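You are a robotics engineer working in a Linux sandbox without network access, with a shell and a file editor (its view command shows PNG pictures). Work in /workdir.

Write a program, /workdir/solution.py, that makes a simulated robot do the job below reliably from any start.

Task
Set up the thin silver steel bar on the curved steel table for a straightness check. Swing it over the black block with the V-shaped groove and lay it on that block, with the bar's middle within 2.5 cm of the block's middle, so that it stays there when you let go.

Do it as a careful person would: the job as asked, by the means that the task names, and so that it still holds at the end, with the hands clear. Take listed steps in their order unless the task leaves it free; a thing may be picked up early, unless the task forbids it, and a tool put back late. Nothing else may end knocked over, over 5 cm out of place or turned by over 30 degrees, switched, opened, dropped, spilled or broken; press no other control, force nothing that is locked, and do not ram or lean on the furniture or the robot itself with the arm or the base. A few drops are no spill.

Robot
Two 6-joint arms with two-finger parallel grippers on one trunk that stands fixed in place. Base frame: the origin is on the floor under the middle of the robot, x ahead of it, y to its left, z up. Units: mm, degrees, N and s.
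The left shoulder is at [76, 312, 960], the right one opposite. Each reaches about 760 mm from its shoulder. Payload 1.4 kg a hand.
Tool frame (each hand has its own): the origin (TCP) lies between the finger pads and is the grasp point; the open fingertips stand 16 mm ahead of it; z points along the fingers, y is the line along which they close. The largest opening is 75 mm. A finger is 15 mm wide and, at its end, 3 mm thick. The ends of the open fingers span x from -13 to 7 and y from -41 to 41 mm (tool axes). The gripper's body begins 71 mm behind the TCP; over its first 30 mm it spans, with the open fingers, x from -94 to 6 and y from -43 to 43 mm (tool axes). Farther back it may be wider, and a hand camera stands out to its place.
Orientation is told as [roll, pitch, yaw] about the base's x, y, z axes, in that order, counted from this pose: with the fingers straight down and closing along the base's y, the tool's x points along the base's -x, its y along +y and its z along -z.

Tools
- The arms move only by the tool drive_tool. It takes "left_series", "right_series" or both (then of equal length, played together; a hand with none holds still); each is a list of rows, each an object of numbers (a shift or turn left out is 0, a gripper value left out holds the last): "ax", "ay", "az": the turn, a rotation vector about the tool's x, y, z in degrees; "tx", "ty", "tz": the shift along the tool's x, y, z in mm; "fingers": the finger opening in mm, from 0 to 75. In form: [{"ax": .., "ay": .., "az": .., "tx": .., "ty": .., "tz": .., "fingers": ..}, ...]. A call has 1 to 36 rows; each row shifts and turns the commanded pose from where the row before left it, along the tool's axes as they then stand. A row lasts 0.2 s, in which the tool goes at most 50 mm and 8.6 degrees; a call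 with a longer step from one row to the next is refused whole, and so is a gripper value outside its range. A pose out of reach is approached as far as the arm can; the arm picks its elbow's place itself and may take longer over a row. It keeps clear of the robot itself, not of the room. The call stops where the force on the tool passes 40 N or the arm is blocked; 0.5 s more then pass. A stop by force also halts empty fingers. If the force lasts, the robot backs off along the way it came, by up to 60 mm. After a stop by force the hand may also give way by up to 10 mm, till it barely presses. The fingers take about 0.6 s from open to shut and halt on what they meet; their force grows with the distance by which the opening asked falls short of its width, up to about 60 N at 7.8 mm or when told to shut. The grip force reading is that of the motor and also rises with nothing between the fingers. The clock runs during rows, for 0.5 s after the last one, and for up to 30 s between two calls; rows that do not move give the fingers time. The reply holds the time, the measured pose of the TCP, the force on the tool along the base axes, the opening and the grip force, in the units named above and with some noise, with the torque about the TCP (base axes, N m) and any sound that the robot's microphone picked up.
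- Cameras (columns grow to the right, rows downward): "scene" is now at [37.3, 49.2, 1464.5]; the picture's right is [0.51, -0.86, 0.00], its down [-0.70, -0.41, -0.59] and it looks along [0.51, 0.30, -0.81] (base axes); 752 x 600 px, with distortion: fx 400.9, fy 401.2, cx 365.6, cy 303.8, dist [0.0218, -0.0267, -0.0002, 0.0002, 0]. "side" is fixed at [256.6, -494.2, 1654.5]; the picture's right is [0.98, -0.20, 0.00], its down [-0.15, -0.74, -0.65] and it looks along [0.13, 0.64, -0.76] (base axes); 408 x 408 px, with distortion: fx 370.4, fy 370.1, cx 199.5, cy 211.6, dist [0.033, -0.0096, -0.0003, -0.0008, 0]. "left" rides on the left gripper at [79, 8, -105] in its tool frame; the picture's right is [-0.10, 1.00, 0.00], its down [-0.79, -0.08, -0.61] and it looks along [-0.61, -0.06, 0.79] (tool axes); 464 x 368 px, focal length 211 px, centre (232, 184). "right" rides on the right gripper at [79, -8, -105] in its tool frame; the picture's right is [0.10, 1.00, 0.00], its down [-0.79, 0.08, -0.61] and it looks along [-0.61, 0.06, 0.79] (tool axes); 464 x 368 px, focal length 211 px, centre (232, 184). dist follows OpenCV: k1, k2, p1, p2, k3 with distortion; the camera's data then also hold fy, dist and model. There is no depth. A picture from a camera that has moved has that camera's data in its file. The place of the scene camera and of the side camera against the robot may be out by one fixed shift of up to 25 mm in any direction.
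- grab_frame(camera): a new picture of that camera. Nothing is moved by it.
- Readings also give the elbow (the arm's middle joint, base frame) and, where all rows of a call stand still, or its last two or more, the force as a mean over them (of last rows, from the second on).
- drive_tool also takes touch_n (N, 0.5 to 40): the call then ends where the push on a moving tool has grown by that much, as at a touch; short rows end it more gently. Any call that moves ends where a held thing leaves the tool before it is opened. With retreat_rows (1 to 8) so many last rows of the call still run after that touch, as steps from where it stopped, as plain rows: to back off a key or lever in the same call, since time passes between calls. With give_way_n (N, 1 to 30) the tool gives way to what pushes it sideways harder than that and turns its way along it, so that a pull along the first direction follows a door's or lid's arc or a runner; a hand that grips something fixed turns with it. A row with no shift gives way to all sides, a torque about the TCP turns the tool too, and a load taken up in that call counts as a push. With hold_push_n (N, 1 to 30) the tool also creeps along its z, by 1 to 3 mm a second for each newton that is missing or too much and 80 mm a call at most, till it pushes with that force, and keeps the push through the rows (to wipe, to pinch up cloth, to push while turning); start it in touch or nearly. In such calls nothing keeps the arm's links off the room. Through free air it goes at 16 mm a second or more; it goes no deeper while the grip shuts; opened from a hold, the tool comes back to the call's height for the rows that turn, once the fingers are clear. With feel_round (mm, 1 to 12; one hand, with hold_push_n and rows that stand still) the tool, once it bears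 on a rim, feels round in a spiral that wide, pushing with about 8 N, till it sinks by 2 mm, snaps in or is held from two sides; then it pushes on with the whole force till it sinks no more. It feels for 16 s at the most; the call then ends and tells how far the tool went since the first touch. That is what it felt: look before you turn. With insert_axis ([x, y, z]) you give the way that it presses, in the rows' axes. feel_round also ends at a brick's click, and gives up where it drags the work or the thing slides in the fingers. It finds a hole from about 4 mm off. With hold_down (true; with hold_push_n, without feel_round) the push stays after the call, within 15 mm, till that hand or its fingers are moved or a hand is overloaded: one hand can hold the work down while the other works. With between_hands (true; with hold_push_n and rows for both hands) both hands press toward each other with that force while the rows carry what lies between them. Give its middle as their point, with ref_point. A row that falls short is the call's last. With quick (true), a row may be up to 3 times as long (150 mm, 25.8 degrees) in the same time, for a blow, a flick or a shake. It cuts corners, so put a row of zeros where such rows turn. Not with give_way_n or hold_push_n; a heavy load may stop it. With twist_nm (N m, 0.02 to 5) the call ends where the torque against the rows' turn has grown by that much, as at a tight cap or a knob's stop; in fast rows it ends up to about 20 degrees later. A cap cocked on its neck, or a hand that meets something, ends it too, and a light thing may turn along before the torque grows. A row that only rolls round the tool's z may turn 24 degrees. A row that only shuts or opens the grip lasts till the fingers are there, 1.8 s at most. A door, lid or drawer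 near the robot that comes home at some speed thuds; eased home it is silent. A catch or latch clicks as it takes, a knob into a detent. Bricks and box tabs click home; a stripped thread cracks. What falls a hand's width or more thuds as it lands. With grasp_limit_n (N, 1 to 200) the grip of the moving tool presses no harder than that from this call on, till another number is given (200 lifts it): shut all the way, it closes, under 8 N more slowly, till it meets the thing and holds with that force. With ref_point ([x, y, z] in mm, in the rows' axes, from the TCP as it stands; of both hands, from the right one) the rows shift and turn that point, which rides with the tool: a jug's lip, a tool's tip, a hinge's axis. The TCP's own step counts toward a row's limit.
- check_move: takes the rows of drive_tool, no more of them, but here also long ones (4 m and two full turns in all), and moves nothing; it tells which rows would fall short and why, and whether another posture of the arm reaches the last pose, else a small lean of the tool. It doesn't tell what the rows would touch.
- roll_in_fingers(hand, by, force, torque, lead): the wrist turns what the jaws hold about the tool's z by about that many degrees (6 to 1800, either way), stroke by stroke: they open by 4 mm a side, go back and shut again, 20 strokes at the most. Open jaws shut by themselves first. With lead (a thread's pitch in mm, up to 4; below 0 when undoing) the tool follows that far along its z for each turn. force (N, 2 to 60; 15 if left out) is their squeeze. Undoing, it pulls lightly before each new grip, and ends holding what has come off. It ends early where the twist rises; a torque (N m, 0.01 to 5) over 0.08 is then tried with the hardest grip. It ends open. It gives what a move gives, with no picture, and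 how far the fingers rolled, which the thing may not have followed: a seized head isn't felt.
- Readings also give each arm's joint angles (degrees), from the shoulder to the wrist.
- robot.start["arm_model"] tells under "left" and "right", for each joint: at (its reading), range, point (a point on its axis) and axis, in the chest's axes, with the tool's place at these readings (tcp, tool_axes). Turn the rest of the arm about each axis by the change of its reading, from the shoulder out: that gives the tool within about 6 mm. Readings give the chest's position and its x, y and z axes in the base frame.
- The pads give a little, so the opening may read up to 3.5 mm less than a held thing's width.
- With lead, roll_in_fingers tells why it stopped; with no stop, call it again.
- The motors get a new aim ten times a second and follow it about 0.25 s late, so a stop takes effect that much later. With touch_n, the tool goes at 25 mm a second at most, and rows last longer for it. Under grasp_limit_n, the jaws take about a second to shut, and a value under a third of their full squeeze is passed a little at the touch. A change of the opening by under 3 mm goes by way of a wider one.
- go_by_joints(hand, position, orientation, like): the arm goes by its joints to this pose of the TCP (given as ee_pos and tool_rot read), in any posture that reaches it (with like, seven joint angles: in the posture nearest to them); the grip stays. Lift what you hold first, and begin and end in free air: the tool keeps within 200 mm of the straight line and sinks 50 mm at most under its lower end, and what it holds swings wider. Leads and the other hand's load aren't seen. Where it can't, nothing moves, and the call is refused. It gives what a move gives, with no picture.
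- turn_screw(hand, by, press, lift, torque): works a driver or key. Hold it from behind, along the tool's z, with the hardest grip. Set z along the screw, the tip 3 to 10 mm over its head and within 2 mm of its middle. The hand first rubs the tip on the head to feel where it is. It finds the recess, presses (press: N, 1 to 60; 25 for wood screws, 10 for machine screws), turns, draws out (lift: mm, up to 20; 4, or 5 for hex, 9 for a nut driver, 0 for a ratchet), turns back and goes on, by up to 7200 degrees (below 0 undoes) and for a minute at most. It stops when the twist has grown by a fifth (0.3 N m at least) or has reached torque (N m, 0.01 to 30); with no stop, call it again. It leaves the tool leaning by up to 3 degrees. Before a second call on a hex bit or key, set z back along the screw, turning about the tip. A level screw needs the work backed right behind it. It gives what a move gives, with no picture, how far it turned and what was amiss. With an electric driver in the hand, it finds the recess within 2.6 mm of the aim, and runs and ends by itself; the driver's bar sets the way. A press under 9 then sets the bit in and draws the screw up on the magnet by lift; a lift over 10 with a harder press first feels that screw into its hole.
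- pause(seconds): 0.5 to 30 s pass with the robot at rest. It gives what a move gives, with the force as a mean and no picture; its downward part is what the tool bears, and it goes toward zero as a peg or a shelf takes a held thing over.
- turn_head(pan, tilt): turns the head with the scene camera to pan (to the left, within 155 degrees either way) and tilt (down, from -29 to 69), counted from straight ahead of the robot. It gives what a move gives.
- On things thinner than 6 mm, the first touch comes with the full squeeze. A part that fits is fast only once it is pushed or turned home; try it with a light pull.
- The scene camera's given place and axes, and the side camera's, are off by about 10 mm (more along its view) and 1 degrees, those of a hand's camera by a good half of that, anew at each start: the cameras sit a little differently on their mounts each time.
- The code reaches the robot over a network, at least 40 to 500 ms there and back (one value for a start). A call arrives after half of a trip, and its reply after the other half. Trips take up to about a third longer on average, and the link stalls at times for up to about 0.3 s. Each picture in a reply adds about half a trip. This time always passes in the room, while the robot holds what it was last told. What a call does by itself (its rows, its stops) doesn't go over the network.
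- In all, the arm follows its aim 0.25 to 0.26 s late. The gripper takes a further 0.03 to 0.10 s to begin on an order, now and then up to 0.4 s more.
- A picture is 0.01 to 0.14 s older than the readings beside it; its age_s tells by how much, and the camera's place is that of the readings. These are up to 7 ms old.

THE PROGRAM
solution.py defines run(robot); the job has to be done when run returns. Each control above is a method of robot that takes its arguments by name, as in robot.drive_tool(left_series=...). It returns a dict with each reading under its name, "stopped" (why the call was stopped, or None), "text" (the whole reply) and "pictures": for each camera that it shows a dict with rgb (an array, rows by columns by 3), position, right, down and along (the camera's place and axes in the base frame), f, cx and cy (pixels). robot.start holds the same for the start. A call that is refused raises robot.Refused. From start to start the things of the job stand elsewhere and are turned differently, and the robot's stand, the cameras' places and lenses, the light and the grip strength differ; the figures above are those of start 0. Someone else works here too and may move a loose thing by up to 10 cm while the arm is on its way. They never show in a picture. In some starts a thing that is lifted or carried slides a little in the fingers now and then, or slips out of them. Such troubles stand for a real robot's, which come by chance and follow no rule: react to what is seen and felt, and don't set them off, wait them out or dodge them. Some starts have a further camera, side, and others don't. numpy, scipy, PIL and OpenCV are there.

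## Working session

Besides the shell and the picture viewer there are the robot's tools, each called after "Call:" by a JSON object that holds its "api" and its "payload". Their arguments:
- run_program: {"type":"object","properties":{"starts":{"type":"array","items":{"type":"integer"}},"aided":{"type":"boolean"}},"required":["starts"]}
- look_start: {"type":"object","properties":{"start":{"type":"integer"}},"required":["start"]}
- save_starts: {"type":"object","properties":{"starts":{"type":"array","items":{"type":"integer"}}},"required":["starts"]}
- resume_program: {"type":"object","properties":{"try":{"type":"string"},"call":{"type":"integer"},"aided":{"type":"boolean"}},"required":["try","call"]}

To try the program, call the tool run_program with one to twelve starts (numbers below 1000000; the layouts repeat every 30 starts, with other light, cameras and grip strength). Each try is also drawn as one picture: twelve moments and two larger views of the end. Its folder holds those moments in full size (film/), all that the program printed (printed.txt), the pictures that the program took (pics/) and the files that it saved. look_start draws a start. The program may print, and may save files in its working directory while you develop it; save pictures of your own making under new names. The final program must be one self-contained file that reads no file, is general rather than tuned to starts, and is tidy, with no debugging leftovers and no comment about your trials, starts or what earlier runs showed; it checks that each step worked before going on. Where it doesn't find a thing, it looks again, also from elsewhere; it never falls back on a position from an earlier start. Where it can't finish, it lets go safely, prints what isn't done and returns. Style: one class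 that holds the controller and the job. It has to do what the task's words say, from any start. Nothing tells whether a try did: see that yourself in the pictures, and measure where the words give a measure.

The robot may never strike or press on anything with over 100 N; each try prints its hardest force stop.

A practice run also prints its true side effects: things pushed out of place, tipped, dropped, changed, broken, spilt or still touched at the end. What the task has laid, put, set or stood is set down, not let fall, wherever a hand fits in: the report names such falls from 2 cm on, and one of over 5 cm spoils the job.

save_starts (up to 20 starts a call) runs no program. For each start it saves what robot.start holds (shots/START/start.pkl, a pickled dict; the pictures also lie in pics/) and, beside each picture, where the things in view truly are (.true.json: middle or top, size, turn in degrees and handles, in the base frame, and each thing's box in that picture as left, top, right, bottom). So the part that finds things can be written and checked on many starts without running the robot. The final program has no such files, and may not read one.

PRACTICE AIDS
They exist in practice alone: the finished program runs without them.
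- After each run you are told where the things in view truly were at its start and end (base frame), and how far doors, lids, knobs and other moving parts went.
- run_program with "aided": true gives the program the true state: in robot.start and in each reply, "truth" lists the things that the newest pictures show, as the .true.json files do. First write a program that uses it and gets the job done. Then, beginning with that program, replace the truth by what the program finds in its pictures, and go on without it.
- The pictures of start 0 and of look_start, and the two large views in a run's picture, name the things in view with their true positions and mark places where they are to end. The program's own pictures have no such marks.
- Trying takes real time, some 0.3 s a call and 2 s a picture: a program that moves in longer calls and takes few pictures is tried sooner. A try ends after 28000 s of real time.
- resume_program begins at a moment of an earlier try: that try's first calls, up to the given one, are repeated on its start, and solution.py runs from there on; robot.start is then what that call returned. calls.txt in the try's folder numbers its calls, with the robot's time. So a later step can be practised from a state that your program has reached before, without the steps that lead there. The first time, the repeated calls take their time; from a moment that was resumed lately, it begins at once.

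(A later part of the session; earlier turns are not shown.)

```bash
cd /workdir; ls runs/015_start24 runs/015_start24/film runs/015_start24/pics; for s in 20 23 24 26; do echo == $s; cut -c1-170 runs/015_start$s/calls.txt; done
```

```text
runs/015_start24:
calls.txt
film
film.png
pics
printed.txt
solution.py

runs/015_start24/film:
00_0s.png
01_13s.png
02_19s.png
03_35s.png
04_41s.png
05_61s.png
06_69s.png
07_85s.png
08_90s.png
09_101s.png
10_110s.png
11_121s.png

runs/015_start24/pics:
000_left.json
000_left.png
000_right.json
000_right.png
000_scene.json
000_scene.png
000_side.json
000_side.png
001_scene.json
001_scene.png
004_left.json
004_left.png
007_left.json
007_left.png
011_left.json
011_left.png
014_left.json
014_left.png
019_left.json
019_left.png
023_left.json
023_left.png
026_left.json
026_left.png
028_left.json
028_left.png
039_left.json
039_left.png
041_left.json
041_left.png
046_left.json
046_left.png
053_left.json
053_left.png
== 20
1 0.3 s grab_frame
2 15.7 s drive_tool
3 16.0 s grab_frame
4 22.1 s drive_tool
5 22.4 s grab_frame
6 53.8 s drive_tool
7 57.0 s drive_tool
8 57.3 s grab_frame
9 62.4 s drive_tool
10 62.8 s grab_frame
11 67.4 s drive_tool
12 67.8 s grab_frame
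13 72.7 s drive_tool
14 75.1 s drive_tool
15 77.5 s drive_tool
16 79.2 s drive_tool
17 82.4 s drive_tool
18 84.5 s drive_tool
19 91.6 s drive_tool
20 92.0 s grab_frame
21 97.4 s drive_tool
22 97.7 s grab_frame
23 103.4 s drive_tool
24 103.7 s grab_frame
25 108.8 s drive_tool
26 109.1 s grab_frame
27 114.3 s drive_tool
28 116.8 s drive_tool
29 117.1 s grab_frame
30 121.2 s drive_tool
31 123.6 s drive_tool
32 125.1 s drive_tool
33 130.2 s drive_tool
34 130.5 s grab_frame
35 148.1 s drive_tool
== 23
1 0.2 s grab_frame
2 14.7 s drive_tool
3 14.9 s grab_frame
4 22.4 s drive_tool
5 22.6 s grab_frame
6 32.8 s drive_tool
7 36.5 s drive_tool
8 36.8 s grab_frame
9 41.6 s drive_tool
10 41.9 s grab_frame
11 47.0 s drive_tool
12 48.1 s drive_tool
13 51.8 s drive_tool
14 52.0 s grab_frame
15 64.3 s drive_tool
16 67.4 s drive_tool
17 67.7 s grab_frame
18 72.3 s drive_tool
19 72.6 s grab_frame
20 77.2 s drive_tool
21 77.4 s grab_frame
22 82.1 s drive_tool
23 84.4 s drive_tool
24 86.8 s drive_tool
25 88.1 s drive_tool
26 91.2 s drive_tool
27 96.0 s drive_tool
28 96.2 s grab_frame
29 101.5 s drive_tool
30 101.7 s grab_frame
31 107.1 s drive_tool
32 109.5 s drive_tool
33 109.8 s grab_frame
34 113.9 s drive_tool
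35 116.5 s drive_tool
36 117.8 s drive_tool
37 122.4 s drive_tool
38 122.6 s grab_frame
39 135.0 s drive_tool
== 24
1 0.2 s grab_frame
2 13.2 s drive_tool
3 13.3 s grab_frame
4 19.2 s drive_tool
5 19.3 s grab_frame
6 26.0 s drive_tool
7 29.8 s drive_tool
8 30.0 s grab_frame
9 34.6 s drive_tool
10 34.8 s grab_frame
11 39.6 s drive_tool
12 40.6 s drive_tool
13 44.1 s drive_tool
14 44.2 s grab_frame
15 51.5 s drive_tool
16 55.7 s drive_tool
17 55.8 s grab_frame
18 60.5 s drive_tool
19 60.7 s grab_frame
20 64.9 s drive_tool
21 65.1 s grab_frame
22 69.4 s drive_tool
23 71.2 s drive_tool
24 73.4 s drive_tool
25 75.7 s drive_tool
26 76.9 s drive_tool
27 79.9 s drive_tool
28 84.8 s drive_tool
29 85.0 s grab_frame
30 89.8 s drive_tool
31 90.0 s grab_frame
32 95.1 s drive_tool
33 97.3 s drive_tool
34 97.5 s grab_frame
35 101.3 s drive_tool
36 103.7 s drive_tool
37 104.9 s drive_tool
38 109.8 s drive_tool
39 110.0 s grab_frame
40 121.2 s drive_tool
== 26
1 0.1 s grab_frame
2 13.3 s drive_tool
3 13.5 s grab_frame
4 18.9 s drive_tool
5 19.0 s grab_frame
6 24.5 s drive_tool
7 27.6 s drive_tool
8 27.7 s grab_frame
9 32.4 s drive_tool
10 32.5 s grab_frame
11 37.1 s drive_tool
12 38.2 s drive_tool
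13 40.9 s drive_tool
14 41.0 s grab_frame
15 45.9 s drive_tool
16 50.0 s drive_tool
17 50.1 s grab_frame
18 54.6 s drive_tool
19 54.7 s grab_frame
20 59.3 s drive_tool
21 59.4 s grab_frame
22 63.7 s drive_tool
23 65.9 s drive_tool
24 68.1 s drive_tool
25 69.3 s drive_tool
26 72.2 s drive_tool
27 76.0 s drive_tool
28 76.2 s grab_frame
29 81.1 s drive_tool
30 81.2 s grab_frame
31 86.5 s drive_tool
32 88.5 s drive_tool
33 88.7 s grab_frame
34 93.3 s drive_tool
35 95.8 s drive_tool
36 97.4 s drive_tool
37 99.7 s drive_tool
38 99.8 s grab_frame
39 110.3 s drive_tool
```

View /workdir/runs/015_start24/film.png

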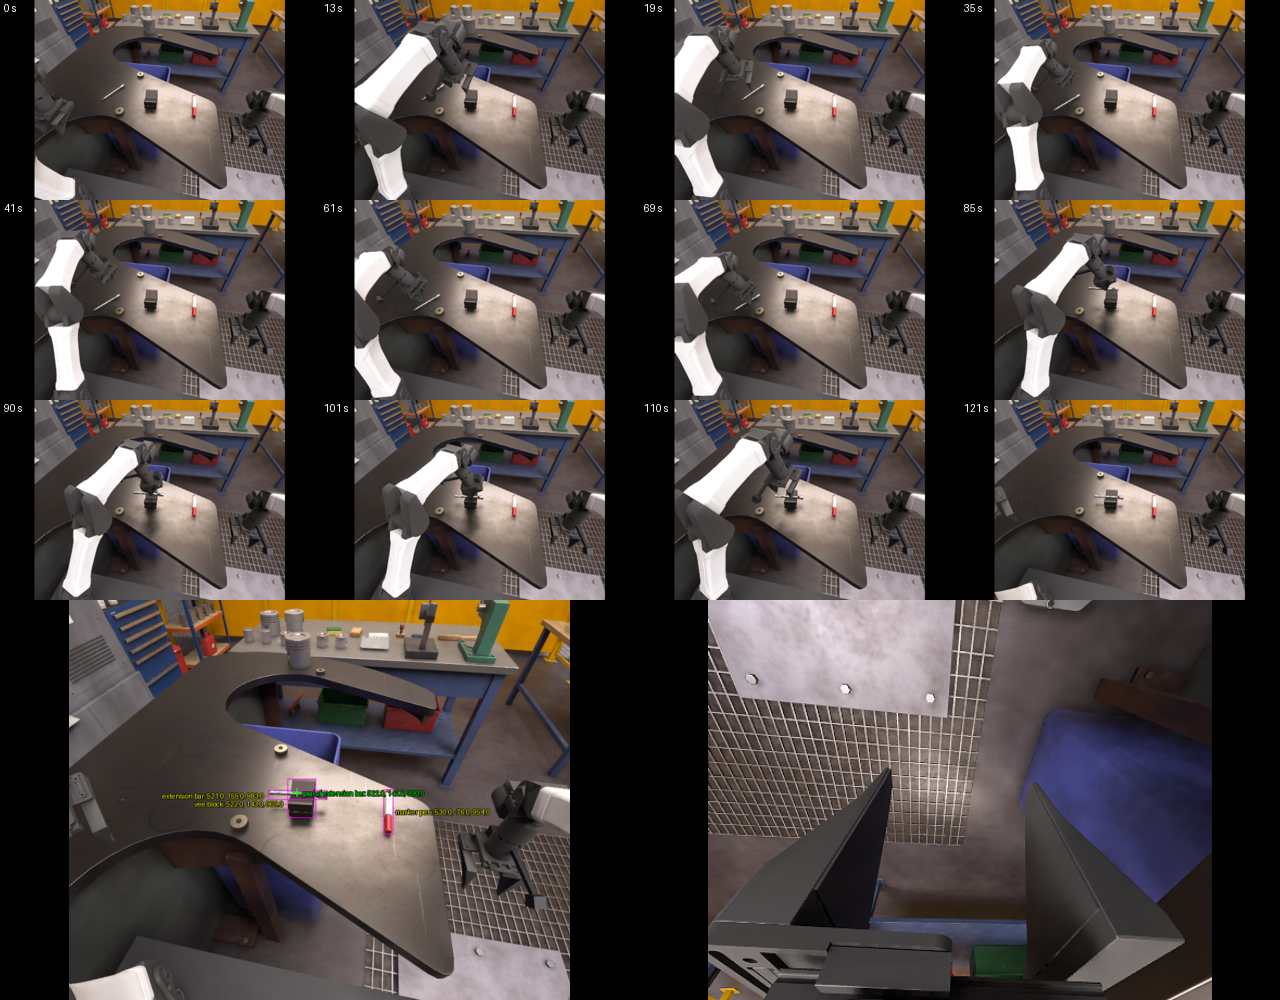

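```bash
cd /workdir; cat > dev/ends.py <<'EOF'
import sys,glob,cv2,numpy as np
ims=[]
for d in sorted(glob.glob('/workdir/runs/%s_*'%sys.argv[1]),key=lambda x:int(x.split('start')[1])):
    a=cv2.imread(sorted(glob.glob(d+'/film/*.png'))[-1]); b=cv2.imread(sorted(glob.glob(d+'/pics/*_left.png'))[-1])
    im=np.hstack([cv2.resize(a,(376,300)),cv2.resize(b,(376,300))]); cv2.putText(im,d.split('_')[-1],(4,18),0,.6,(0,255,255),2); ims.append(im)
ims+=[ims[0]*0]*(-len(ims)%3)
cv2.imwrite('/workdir/dev/m0.png',np.vstack([np.hstack(ims[i:i+3]) for i in range(0,len(ims),3)]))
EOF
cat > dev/strip.py <<'EOF'
import sys,glob,cv2,numpy as np
rows=[]
for d in sys.argv[1:]:
    ims=[]
    for f in sorted(glob.glob('/workdir/runs/%s/pics/*_left.png'%d))[1:]:
        im=cv2.resize(cv2.imread(f),(278,220)); im=np.uint8(255*(im/255.)**.75); cv2.putText(im,d[4:]+' '+f.split('/')[-1][:3],(4,16),0,.5,(0,255,255),1); ims.append(im)
    ims+=[ims[0]*0]*(-len(ims)%7); rows+=[np.hstack(ims[i:i+7]) for i in range(0,len(ims),7)]
cv2.imwrite('/workdir/dev/m1.png',np.vstack(rows))
EOF
python3 dev/ends.py 015; python3 dev/strip.py 015_start20 015_start23 015_start26
```

```text
(no output)
```

View /workdir/dev/m0.png

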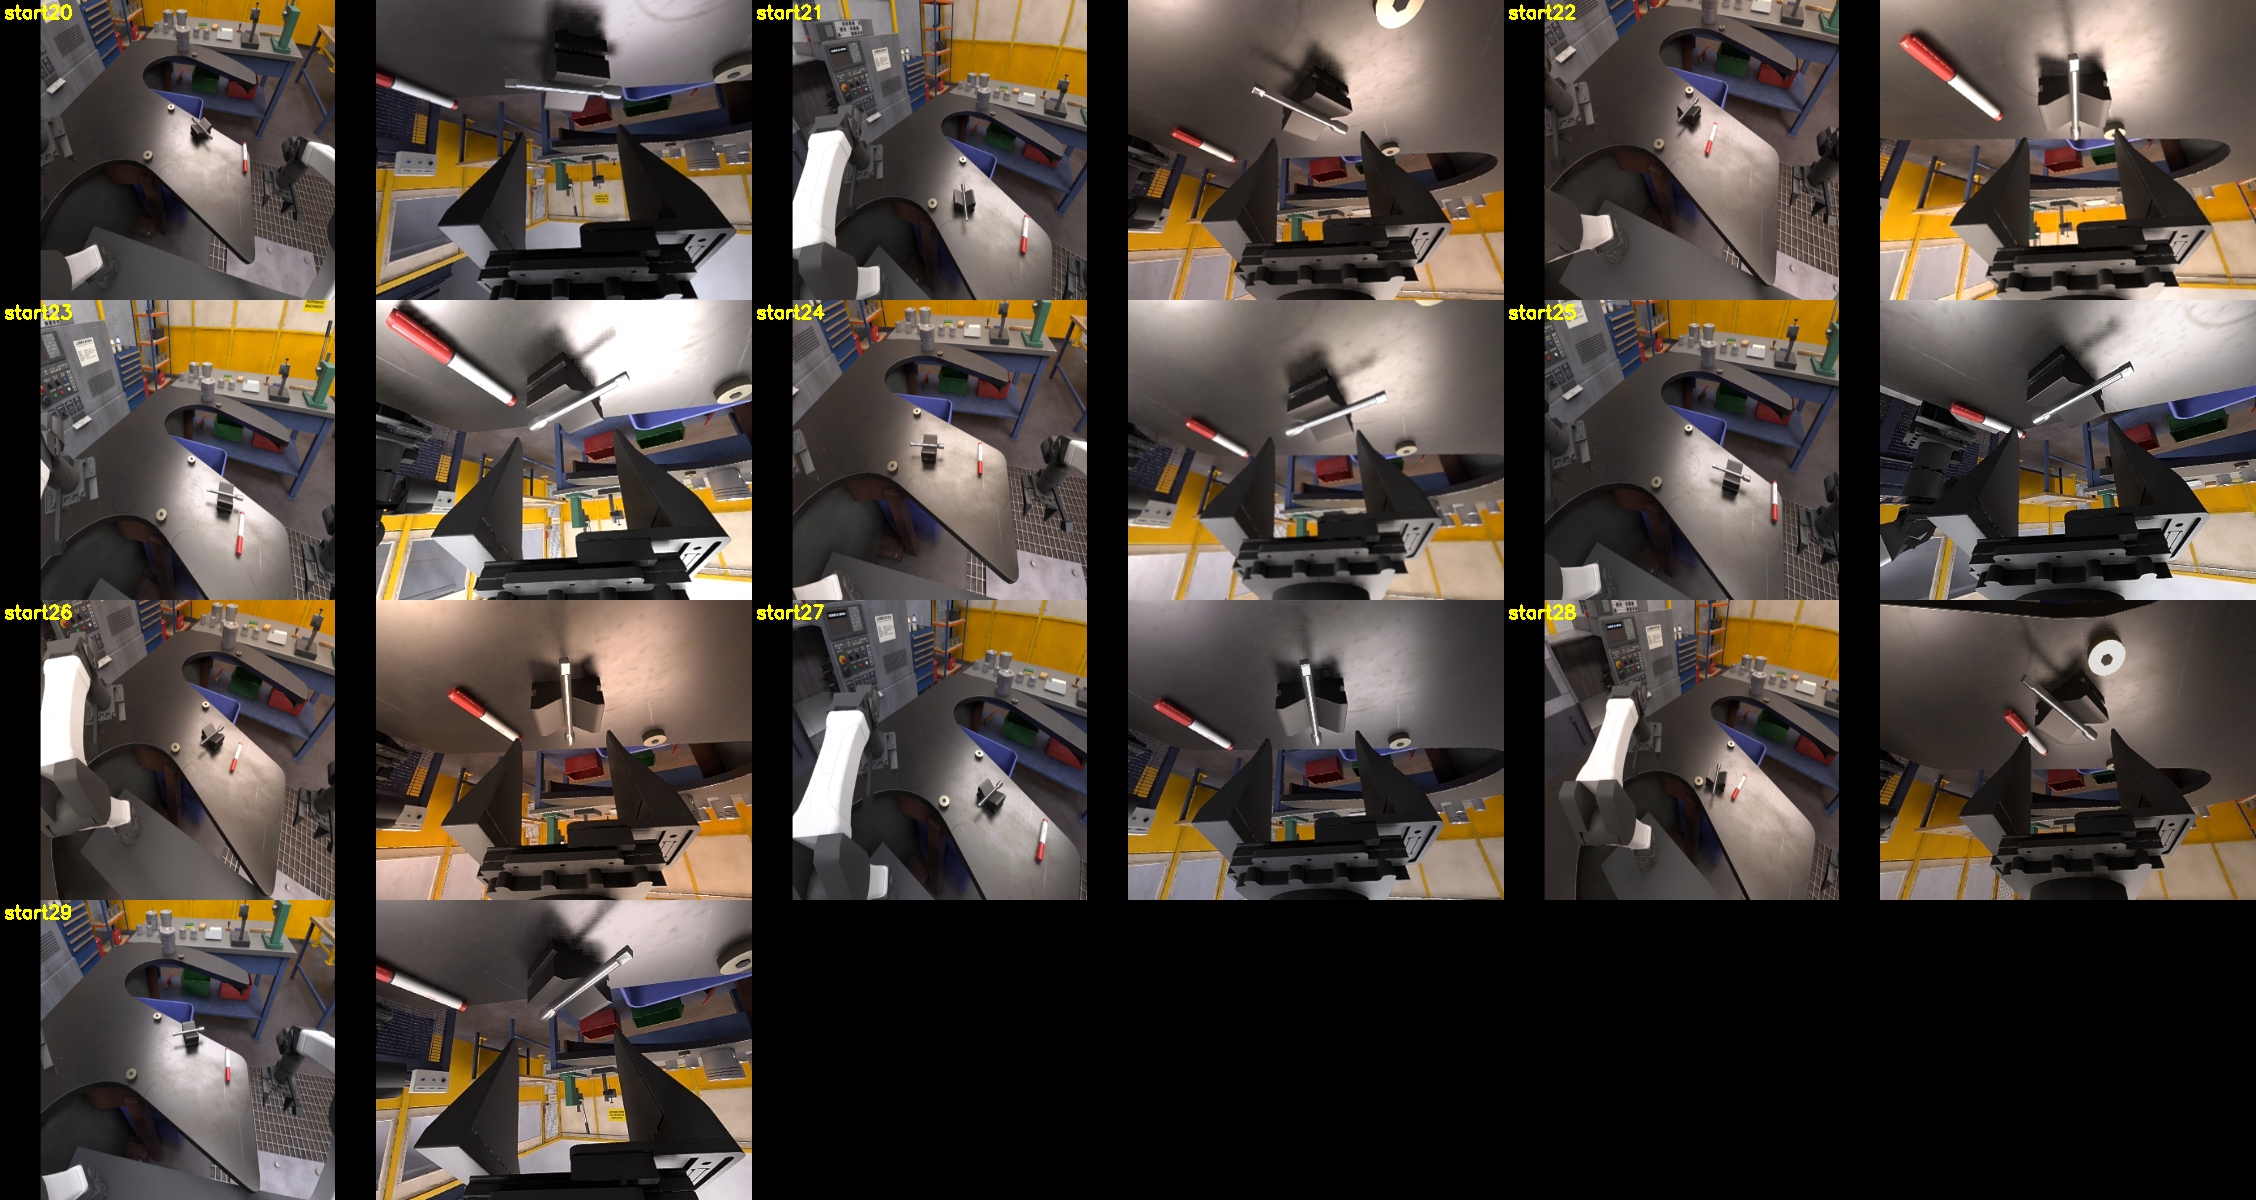

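View /workdir/dev/m1.png

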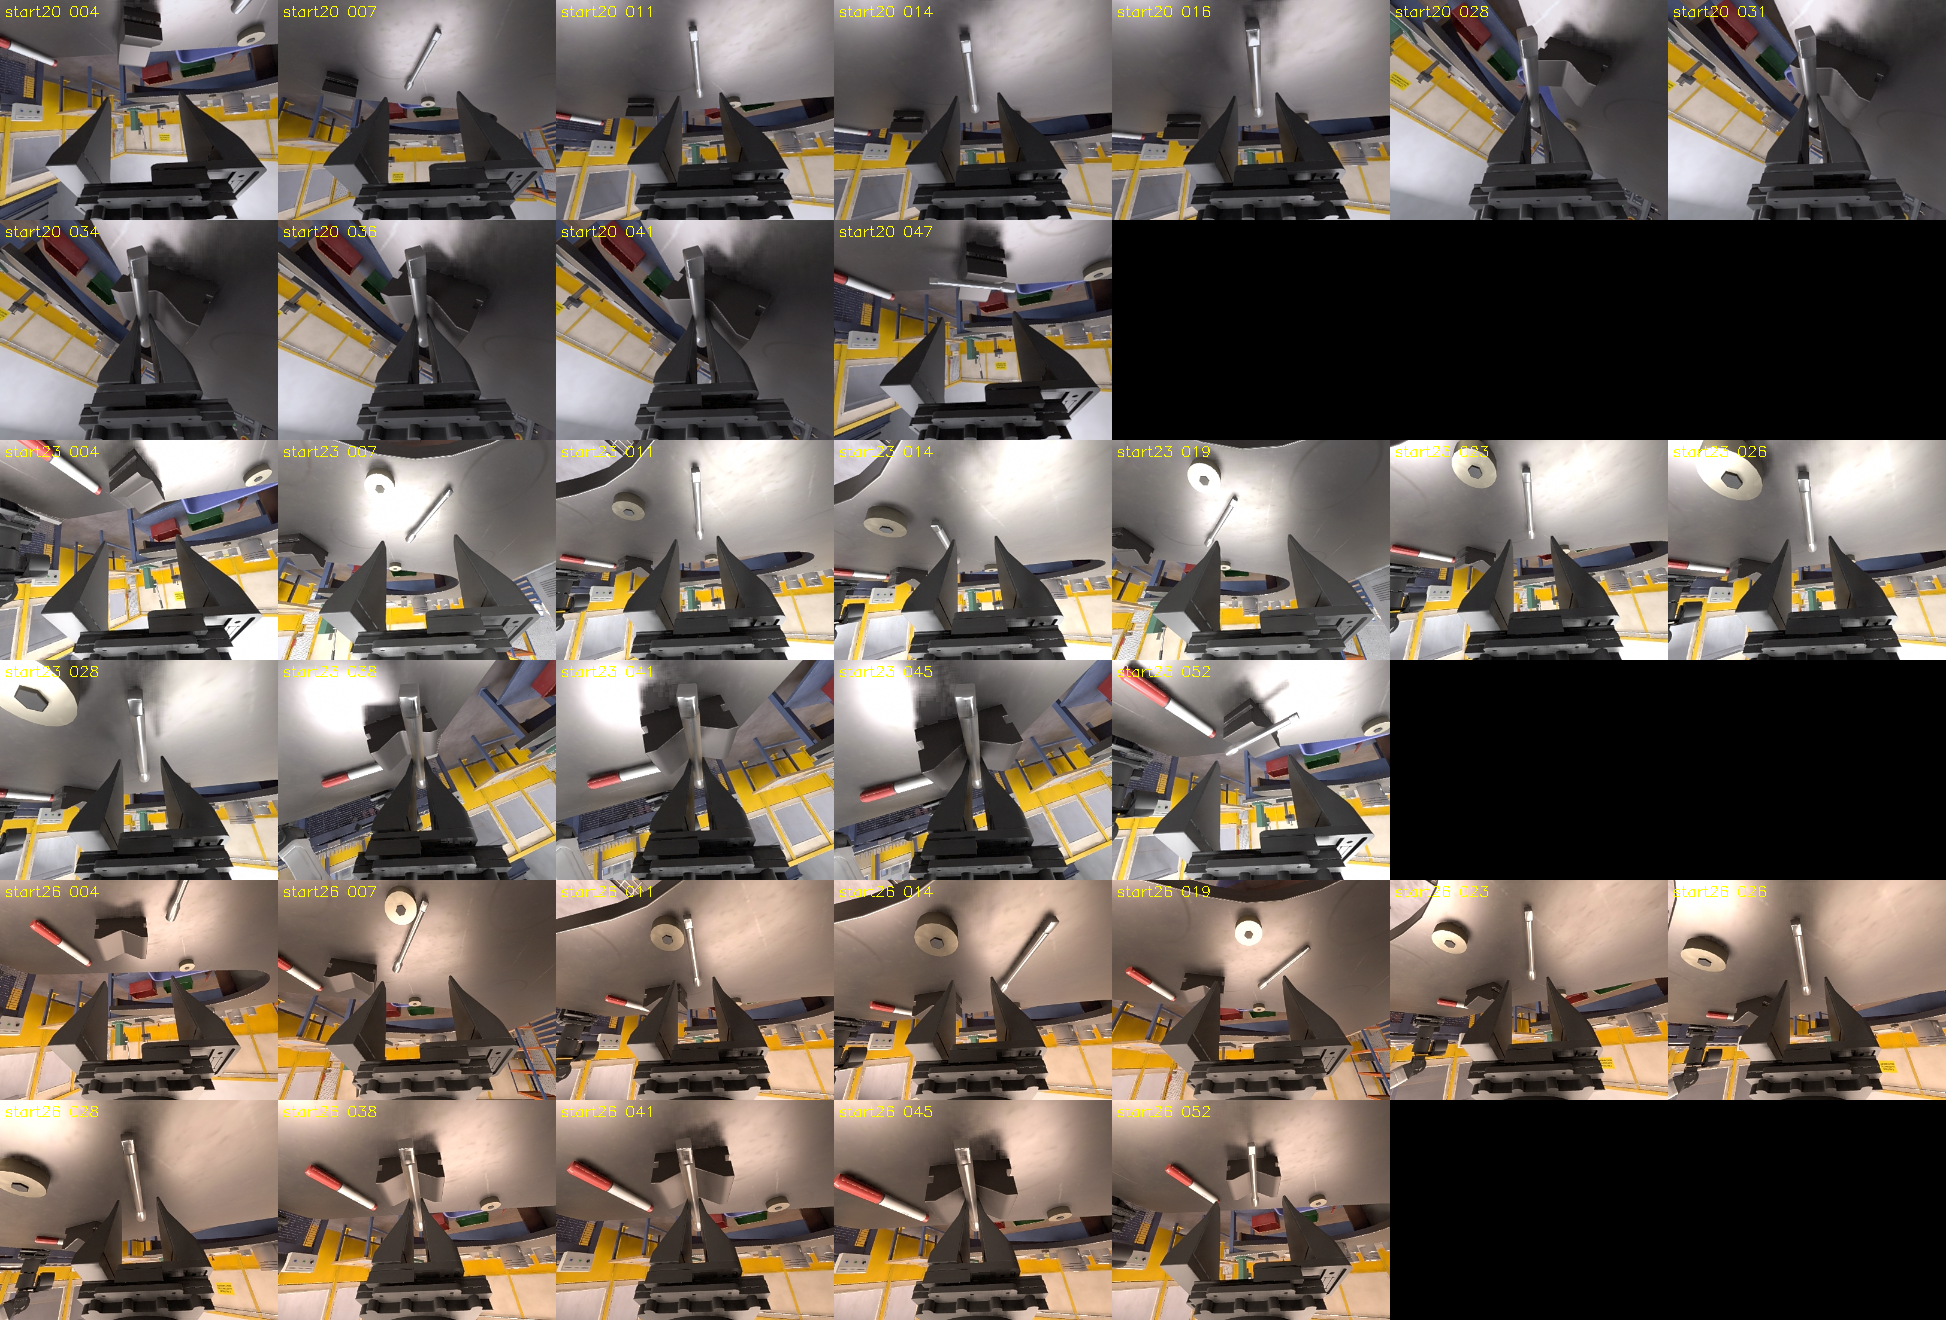

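Call:
{"api": "run_program", "payload": {"starts": [50,51,52,53,54,55,56,57,58,59,135,136], "aided": false}}

```text
start 50: the program ran to its end; ended at 123 s after 32 calls; force stops 0; side effects: none; picture: runs/016_start50/film.png
truly, at the start (base frame, mm): extension bar middle [571.0, 254.0, 954.0], turned 150.0 degrees; vee block middle [610.0, 60.0, 969.0], turned -42.0 degrees; marker pen middle [530.0, -162.0, 954.0], turned -180.0 degrees
truly, at the end (base frame, mm): extension bar middle [602.0, 53.0, 982.0], turned -132.0 degrees; vee block middle [610.0, 60.0, 969.0], turned -42.0 degrees; marker pen middle [530.0, -162.0, 954.0], turned -180.0 degrees
The bar lies on the block.

start 51: the program ran to its end; ended at 88 s after 30 calls; force stops 0; side effects: none; picture: runs/016_start51/film.png
truly, at the start (base frame, mm): extension bar middle [462.0, 362.0, 954.0], turned 150.0 degrees; vee block middle [457.0, 161.0, 969.0], turned 121.0 degrees; marker pen middle [480.0, -90.0, 954.0], turned -180.0 degrees
truly, at the end (base frame, mm): extension bar middle [445.0, 155.0, 982.0], turned -151.0 degrees; vee block middle [457.0, 161.0, 969.0], turned 121.0 degrees; marker pen middle [480.0, -90.0, 954.0], turned -180.0 degrees
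The bar lies on the block.

start 52: the program ran to its end; ended at 97 s after 33 calls; force stops 0; side effects: none; picture: runs/016_start52/film.png
truly, at the start (base frame, mm): extension bar middle [443.0, 338.0, 954.0], turned 150.0 degrees; vee block middle [550.0, 213.0, 969.0], turned -106.0 degrees; marker pen middle [480.0, 87.0, 954.0], turned -180.0 degrees
truly, at the end (base frame, mm): extension bar middle [541.0, 215.0, 983.0], turned 163.0 degrees; vee block middle [550.0, 213.0, 969.0], turned -106.0 degrees; marker pen middle [480.0, 87.0, 954.0], turned -180.0 degrees
The bar lies on the block.

start 53: the program ran to its end; ended at 94 s after 30 calls; force stops 0; side effects: none; picture: runs/016_start53/film.png
truly, at the start (base frame, mm): extension bar middle [452.0, 351.0, 954.0], turned 150.0 degrees; vee block middle [533.0, 54.0, 969.0], turned -174.0 degrees; marker pen middle [438.0, -20.0, 954.0], turned -180.0 degrees
truly, at the end (base frame, mm): extension bar middle [532.0, 61.0, 983.0], turned 98.0 degrees; vee block middle [533.0, 54.0, 969.0], turned -174.0 degrees; marker pen middle [438.0, -20.0, 954.0], turned -180.0 degrees
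The bar lies on the block.

start 54: the program ran to its end; ended at 129 s after 40 calls; force stops 0; side effects: none; picture: runs/016_start54/film.png
truly, at the start (base frame, mm): extension bar middle [550.0, 368.0, 954.0], turned 150.0 degrees; vee block middle [522.0, 143.0, 969.0], turned 6.0 degrees; marker pen middle [530.0, -76.0, 954.0], turned -180.0 degrees
truly, at the end (base frame, mm): extension bar middle [522.0, 154.0, 980.0], turned 95.0 degrees; vee block middle [522.0, 143.0, 969.0], turned 6.0 degrees; marker pen middle [530.0, -76.0, 954.0], turned -180.0 degrees
The bar lies on the block.

start 55: the program ran to its end; ended at 190 s after 60 calls; force stops 0; side effects: none; picture: runs/016_start55/film.png
truly, at the start (base frame, mm): extension bar middle [441.0, 127.0, 954.0], turned 150.0 degrees; vee block middle [500.0, 2.0, 969.0], turned 180.0 degrees; marker pen middle [480.0, -158.0, 954.0], turned -180.0 degrees
truly, at the end (base frame, mm): extension bar middle [502.0, 12.0, 980.0], turned 88.0 degrees; vee block middle [500.0, 2.0, 969.0], turned 180.0 degrees; marker pen middle [480.0, -158.0, 954.0], turned -180.0 degrees
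The bar lies on the block.

start 56: the program ran to its end; ended at 216 s after 77 calls; force stops 0; side effects: none; picture: runs/016_start56/film.png
truly, at the start (base frame, mm): extension bar middle [438.0, 277.0, 954.0], turned 150.0 degrees; vee block middle [500.0, 147.0, 969.0], turned 68.0 degrees; marker pen middle [480.0, 21.0, 954.0], turned -180.0 degrees
truly, at the end (base frame, mm): extension bar middle [492.0, 152.0, 982.0], turned 156.0 degrees; vee block middle [500.0, 147.0, 969.0], turned 68.0 degrees; marker pen middle [480.0, 21.0, 954.0], turned -180.0 degrees
The bar lies on the block.

start 57: the program ran to its end; ended at 113 s after 41 calls; force stops 0; side effects: none; picture: runs/016_start57/film.png
truly, at the start (base frame, mm): extension bar middle [542.0, 314.0, 954.0], turned 150.0 degrees; vee block middle [500.0, 134.0, 969.0], turned 73.0 degrees; marker pen middle [480.0, -66.0, 954.0], turned -180.0 degrees
truly, at the end (base frame, mm): extension bar middle [495.0, 135.0, 983.0], turned 164.0 degrees; vee block middle [500.0, 134.0, 969.0], turned 72.0 degrees; marker pen middle [480.0, -66.0, 954.0], turned -180.0 degrees
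The bar lies on the block.

start 58: the program ran to its end; ended at 185 s after 62 calls; force stops 0; side effects: none; picture: runs/016_start58/film.png
truly, at the start (base frame, mm): extension bar middle [469.0, 470.0, 954.0], turned 150.0 degrees; vee block middle [432.0, 217.0, 969.0], turned 109.0 degrees; marker pen middle [480.0, 120.0, 954.0], turned -180.0 degrees
truly, at the end (base frame, mm): extension bar middle [421.0, 212.0, 982.0], turned -159.0 degrees; vee block middle [432.0, 217.0, 969.0], turned 109.0 degrees; marker pen middle [480.0, 120.0, 954.0], turned -180.0 degrees
The bar lies on the block.

start 59: the program ran to its end; ended at 113 s after 32 calls; force stops 0; side effects: none; picture: runs/016_start59/film.png
truly, at the start (base frame, mm): extension bar middle [405.0, 223.0, 954.0], turned 150.0 degrees; vee block middle [585.0, 69.0, 969.0], turned 22.0 degrees; marker pen middle [480.0, -104.0, 954.0], turned -180.0 degrees
truly, at the end (base frame, mm): extension bar middle [582.0, 77.0, 983.0], turned 113.0 degrees; vee block middle [585.0, 69.0, 969.0], turned 22.0 degrees; marker pen middle [480.0, -104.0, 954.0], turned -180.0 degrees
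The bar lies on the block.

start 135: the program ran to its end; ended at 82 s after 30 calls; force stops 0; side effects: none; picture: runs/016_start135/film.png
truly, at the start (base frame, mm): extension bar middle [532.0, 252.0, 954.0], turned 150.0 degrees; vee block middle [534.0, 105.0, 969.0], turned 42.0 degrees; marker pen middle [480.0, -151.0, 954.0], turned -180.0 degrees
truly, at the end (base frame, mm): extension bar middle [529.0, 111.0, 983.0], turned 131.0 degrees; vee block middle [534.0, 105.0, 969.0], turned 42.0 degrees; marker pen middle [480.0, -151.0, 954.0], turned -180.0 degrees
The bar lies on the block.

start 136: the program ran to its end; ended at 93 s after 31 calls; force stops 0; side effects: none; picture: runs/016_start136/film.png
truly, at the start (base frame, mm): extension bar middle [516.0, 479.0, 954.0], turned 150.0 degrees; vee block middle [510.0, 172.0, 969.0], turned 178.0 degrees; marker pen middle [480.0, 40.0, 954.0], turned -180.0 degrees
truly, at the end (base frame, mm): extension bar middle [509.0, 183.0, 983.0], turned 87.0 degrees; vee block middle [510.0, 172.0, 969.0], turned 178.0 degrees; marker pen middle [480.0, 40.0, 954.0], turned -180.0 degrees
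The bar lies on the block.
```

```bash
cd /workdir; python3 dev/strip.py 016_start54 016_start55 016_start57; cp dev/m1.png dev/m2.png; python3 dev/strip.py 016_start56 016_start58; python3 dev/ends.py 016
```

```text
(no output)
```

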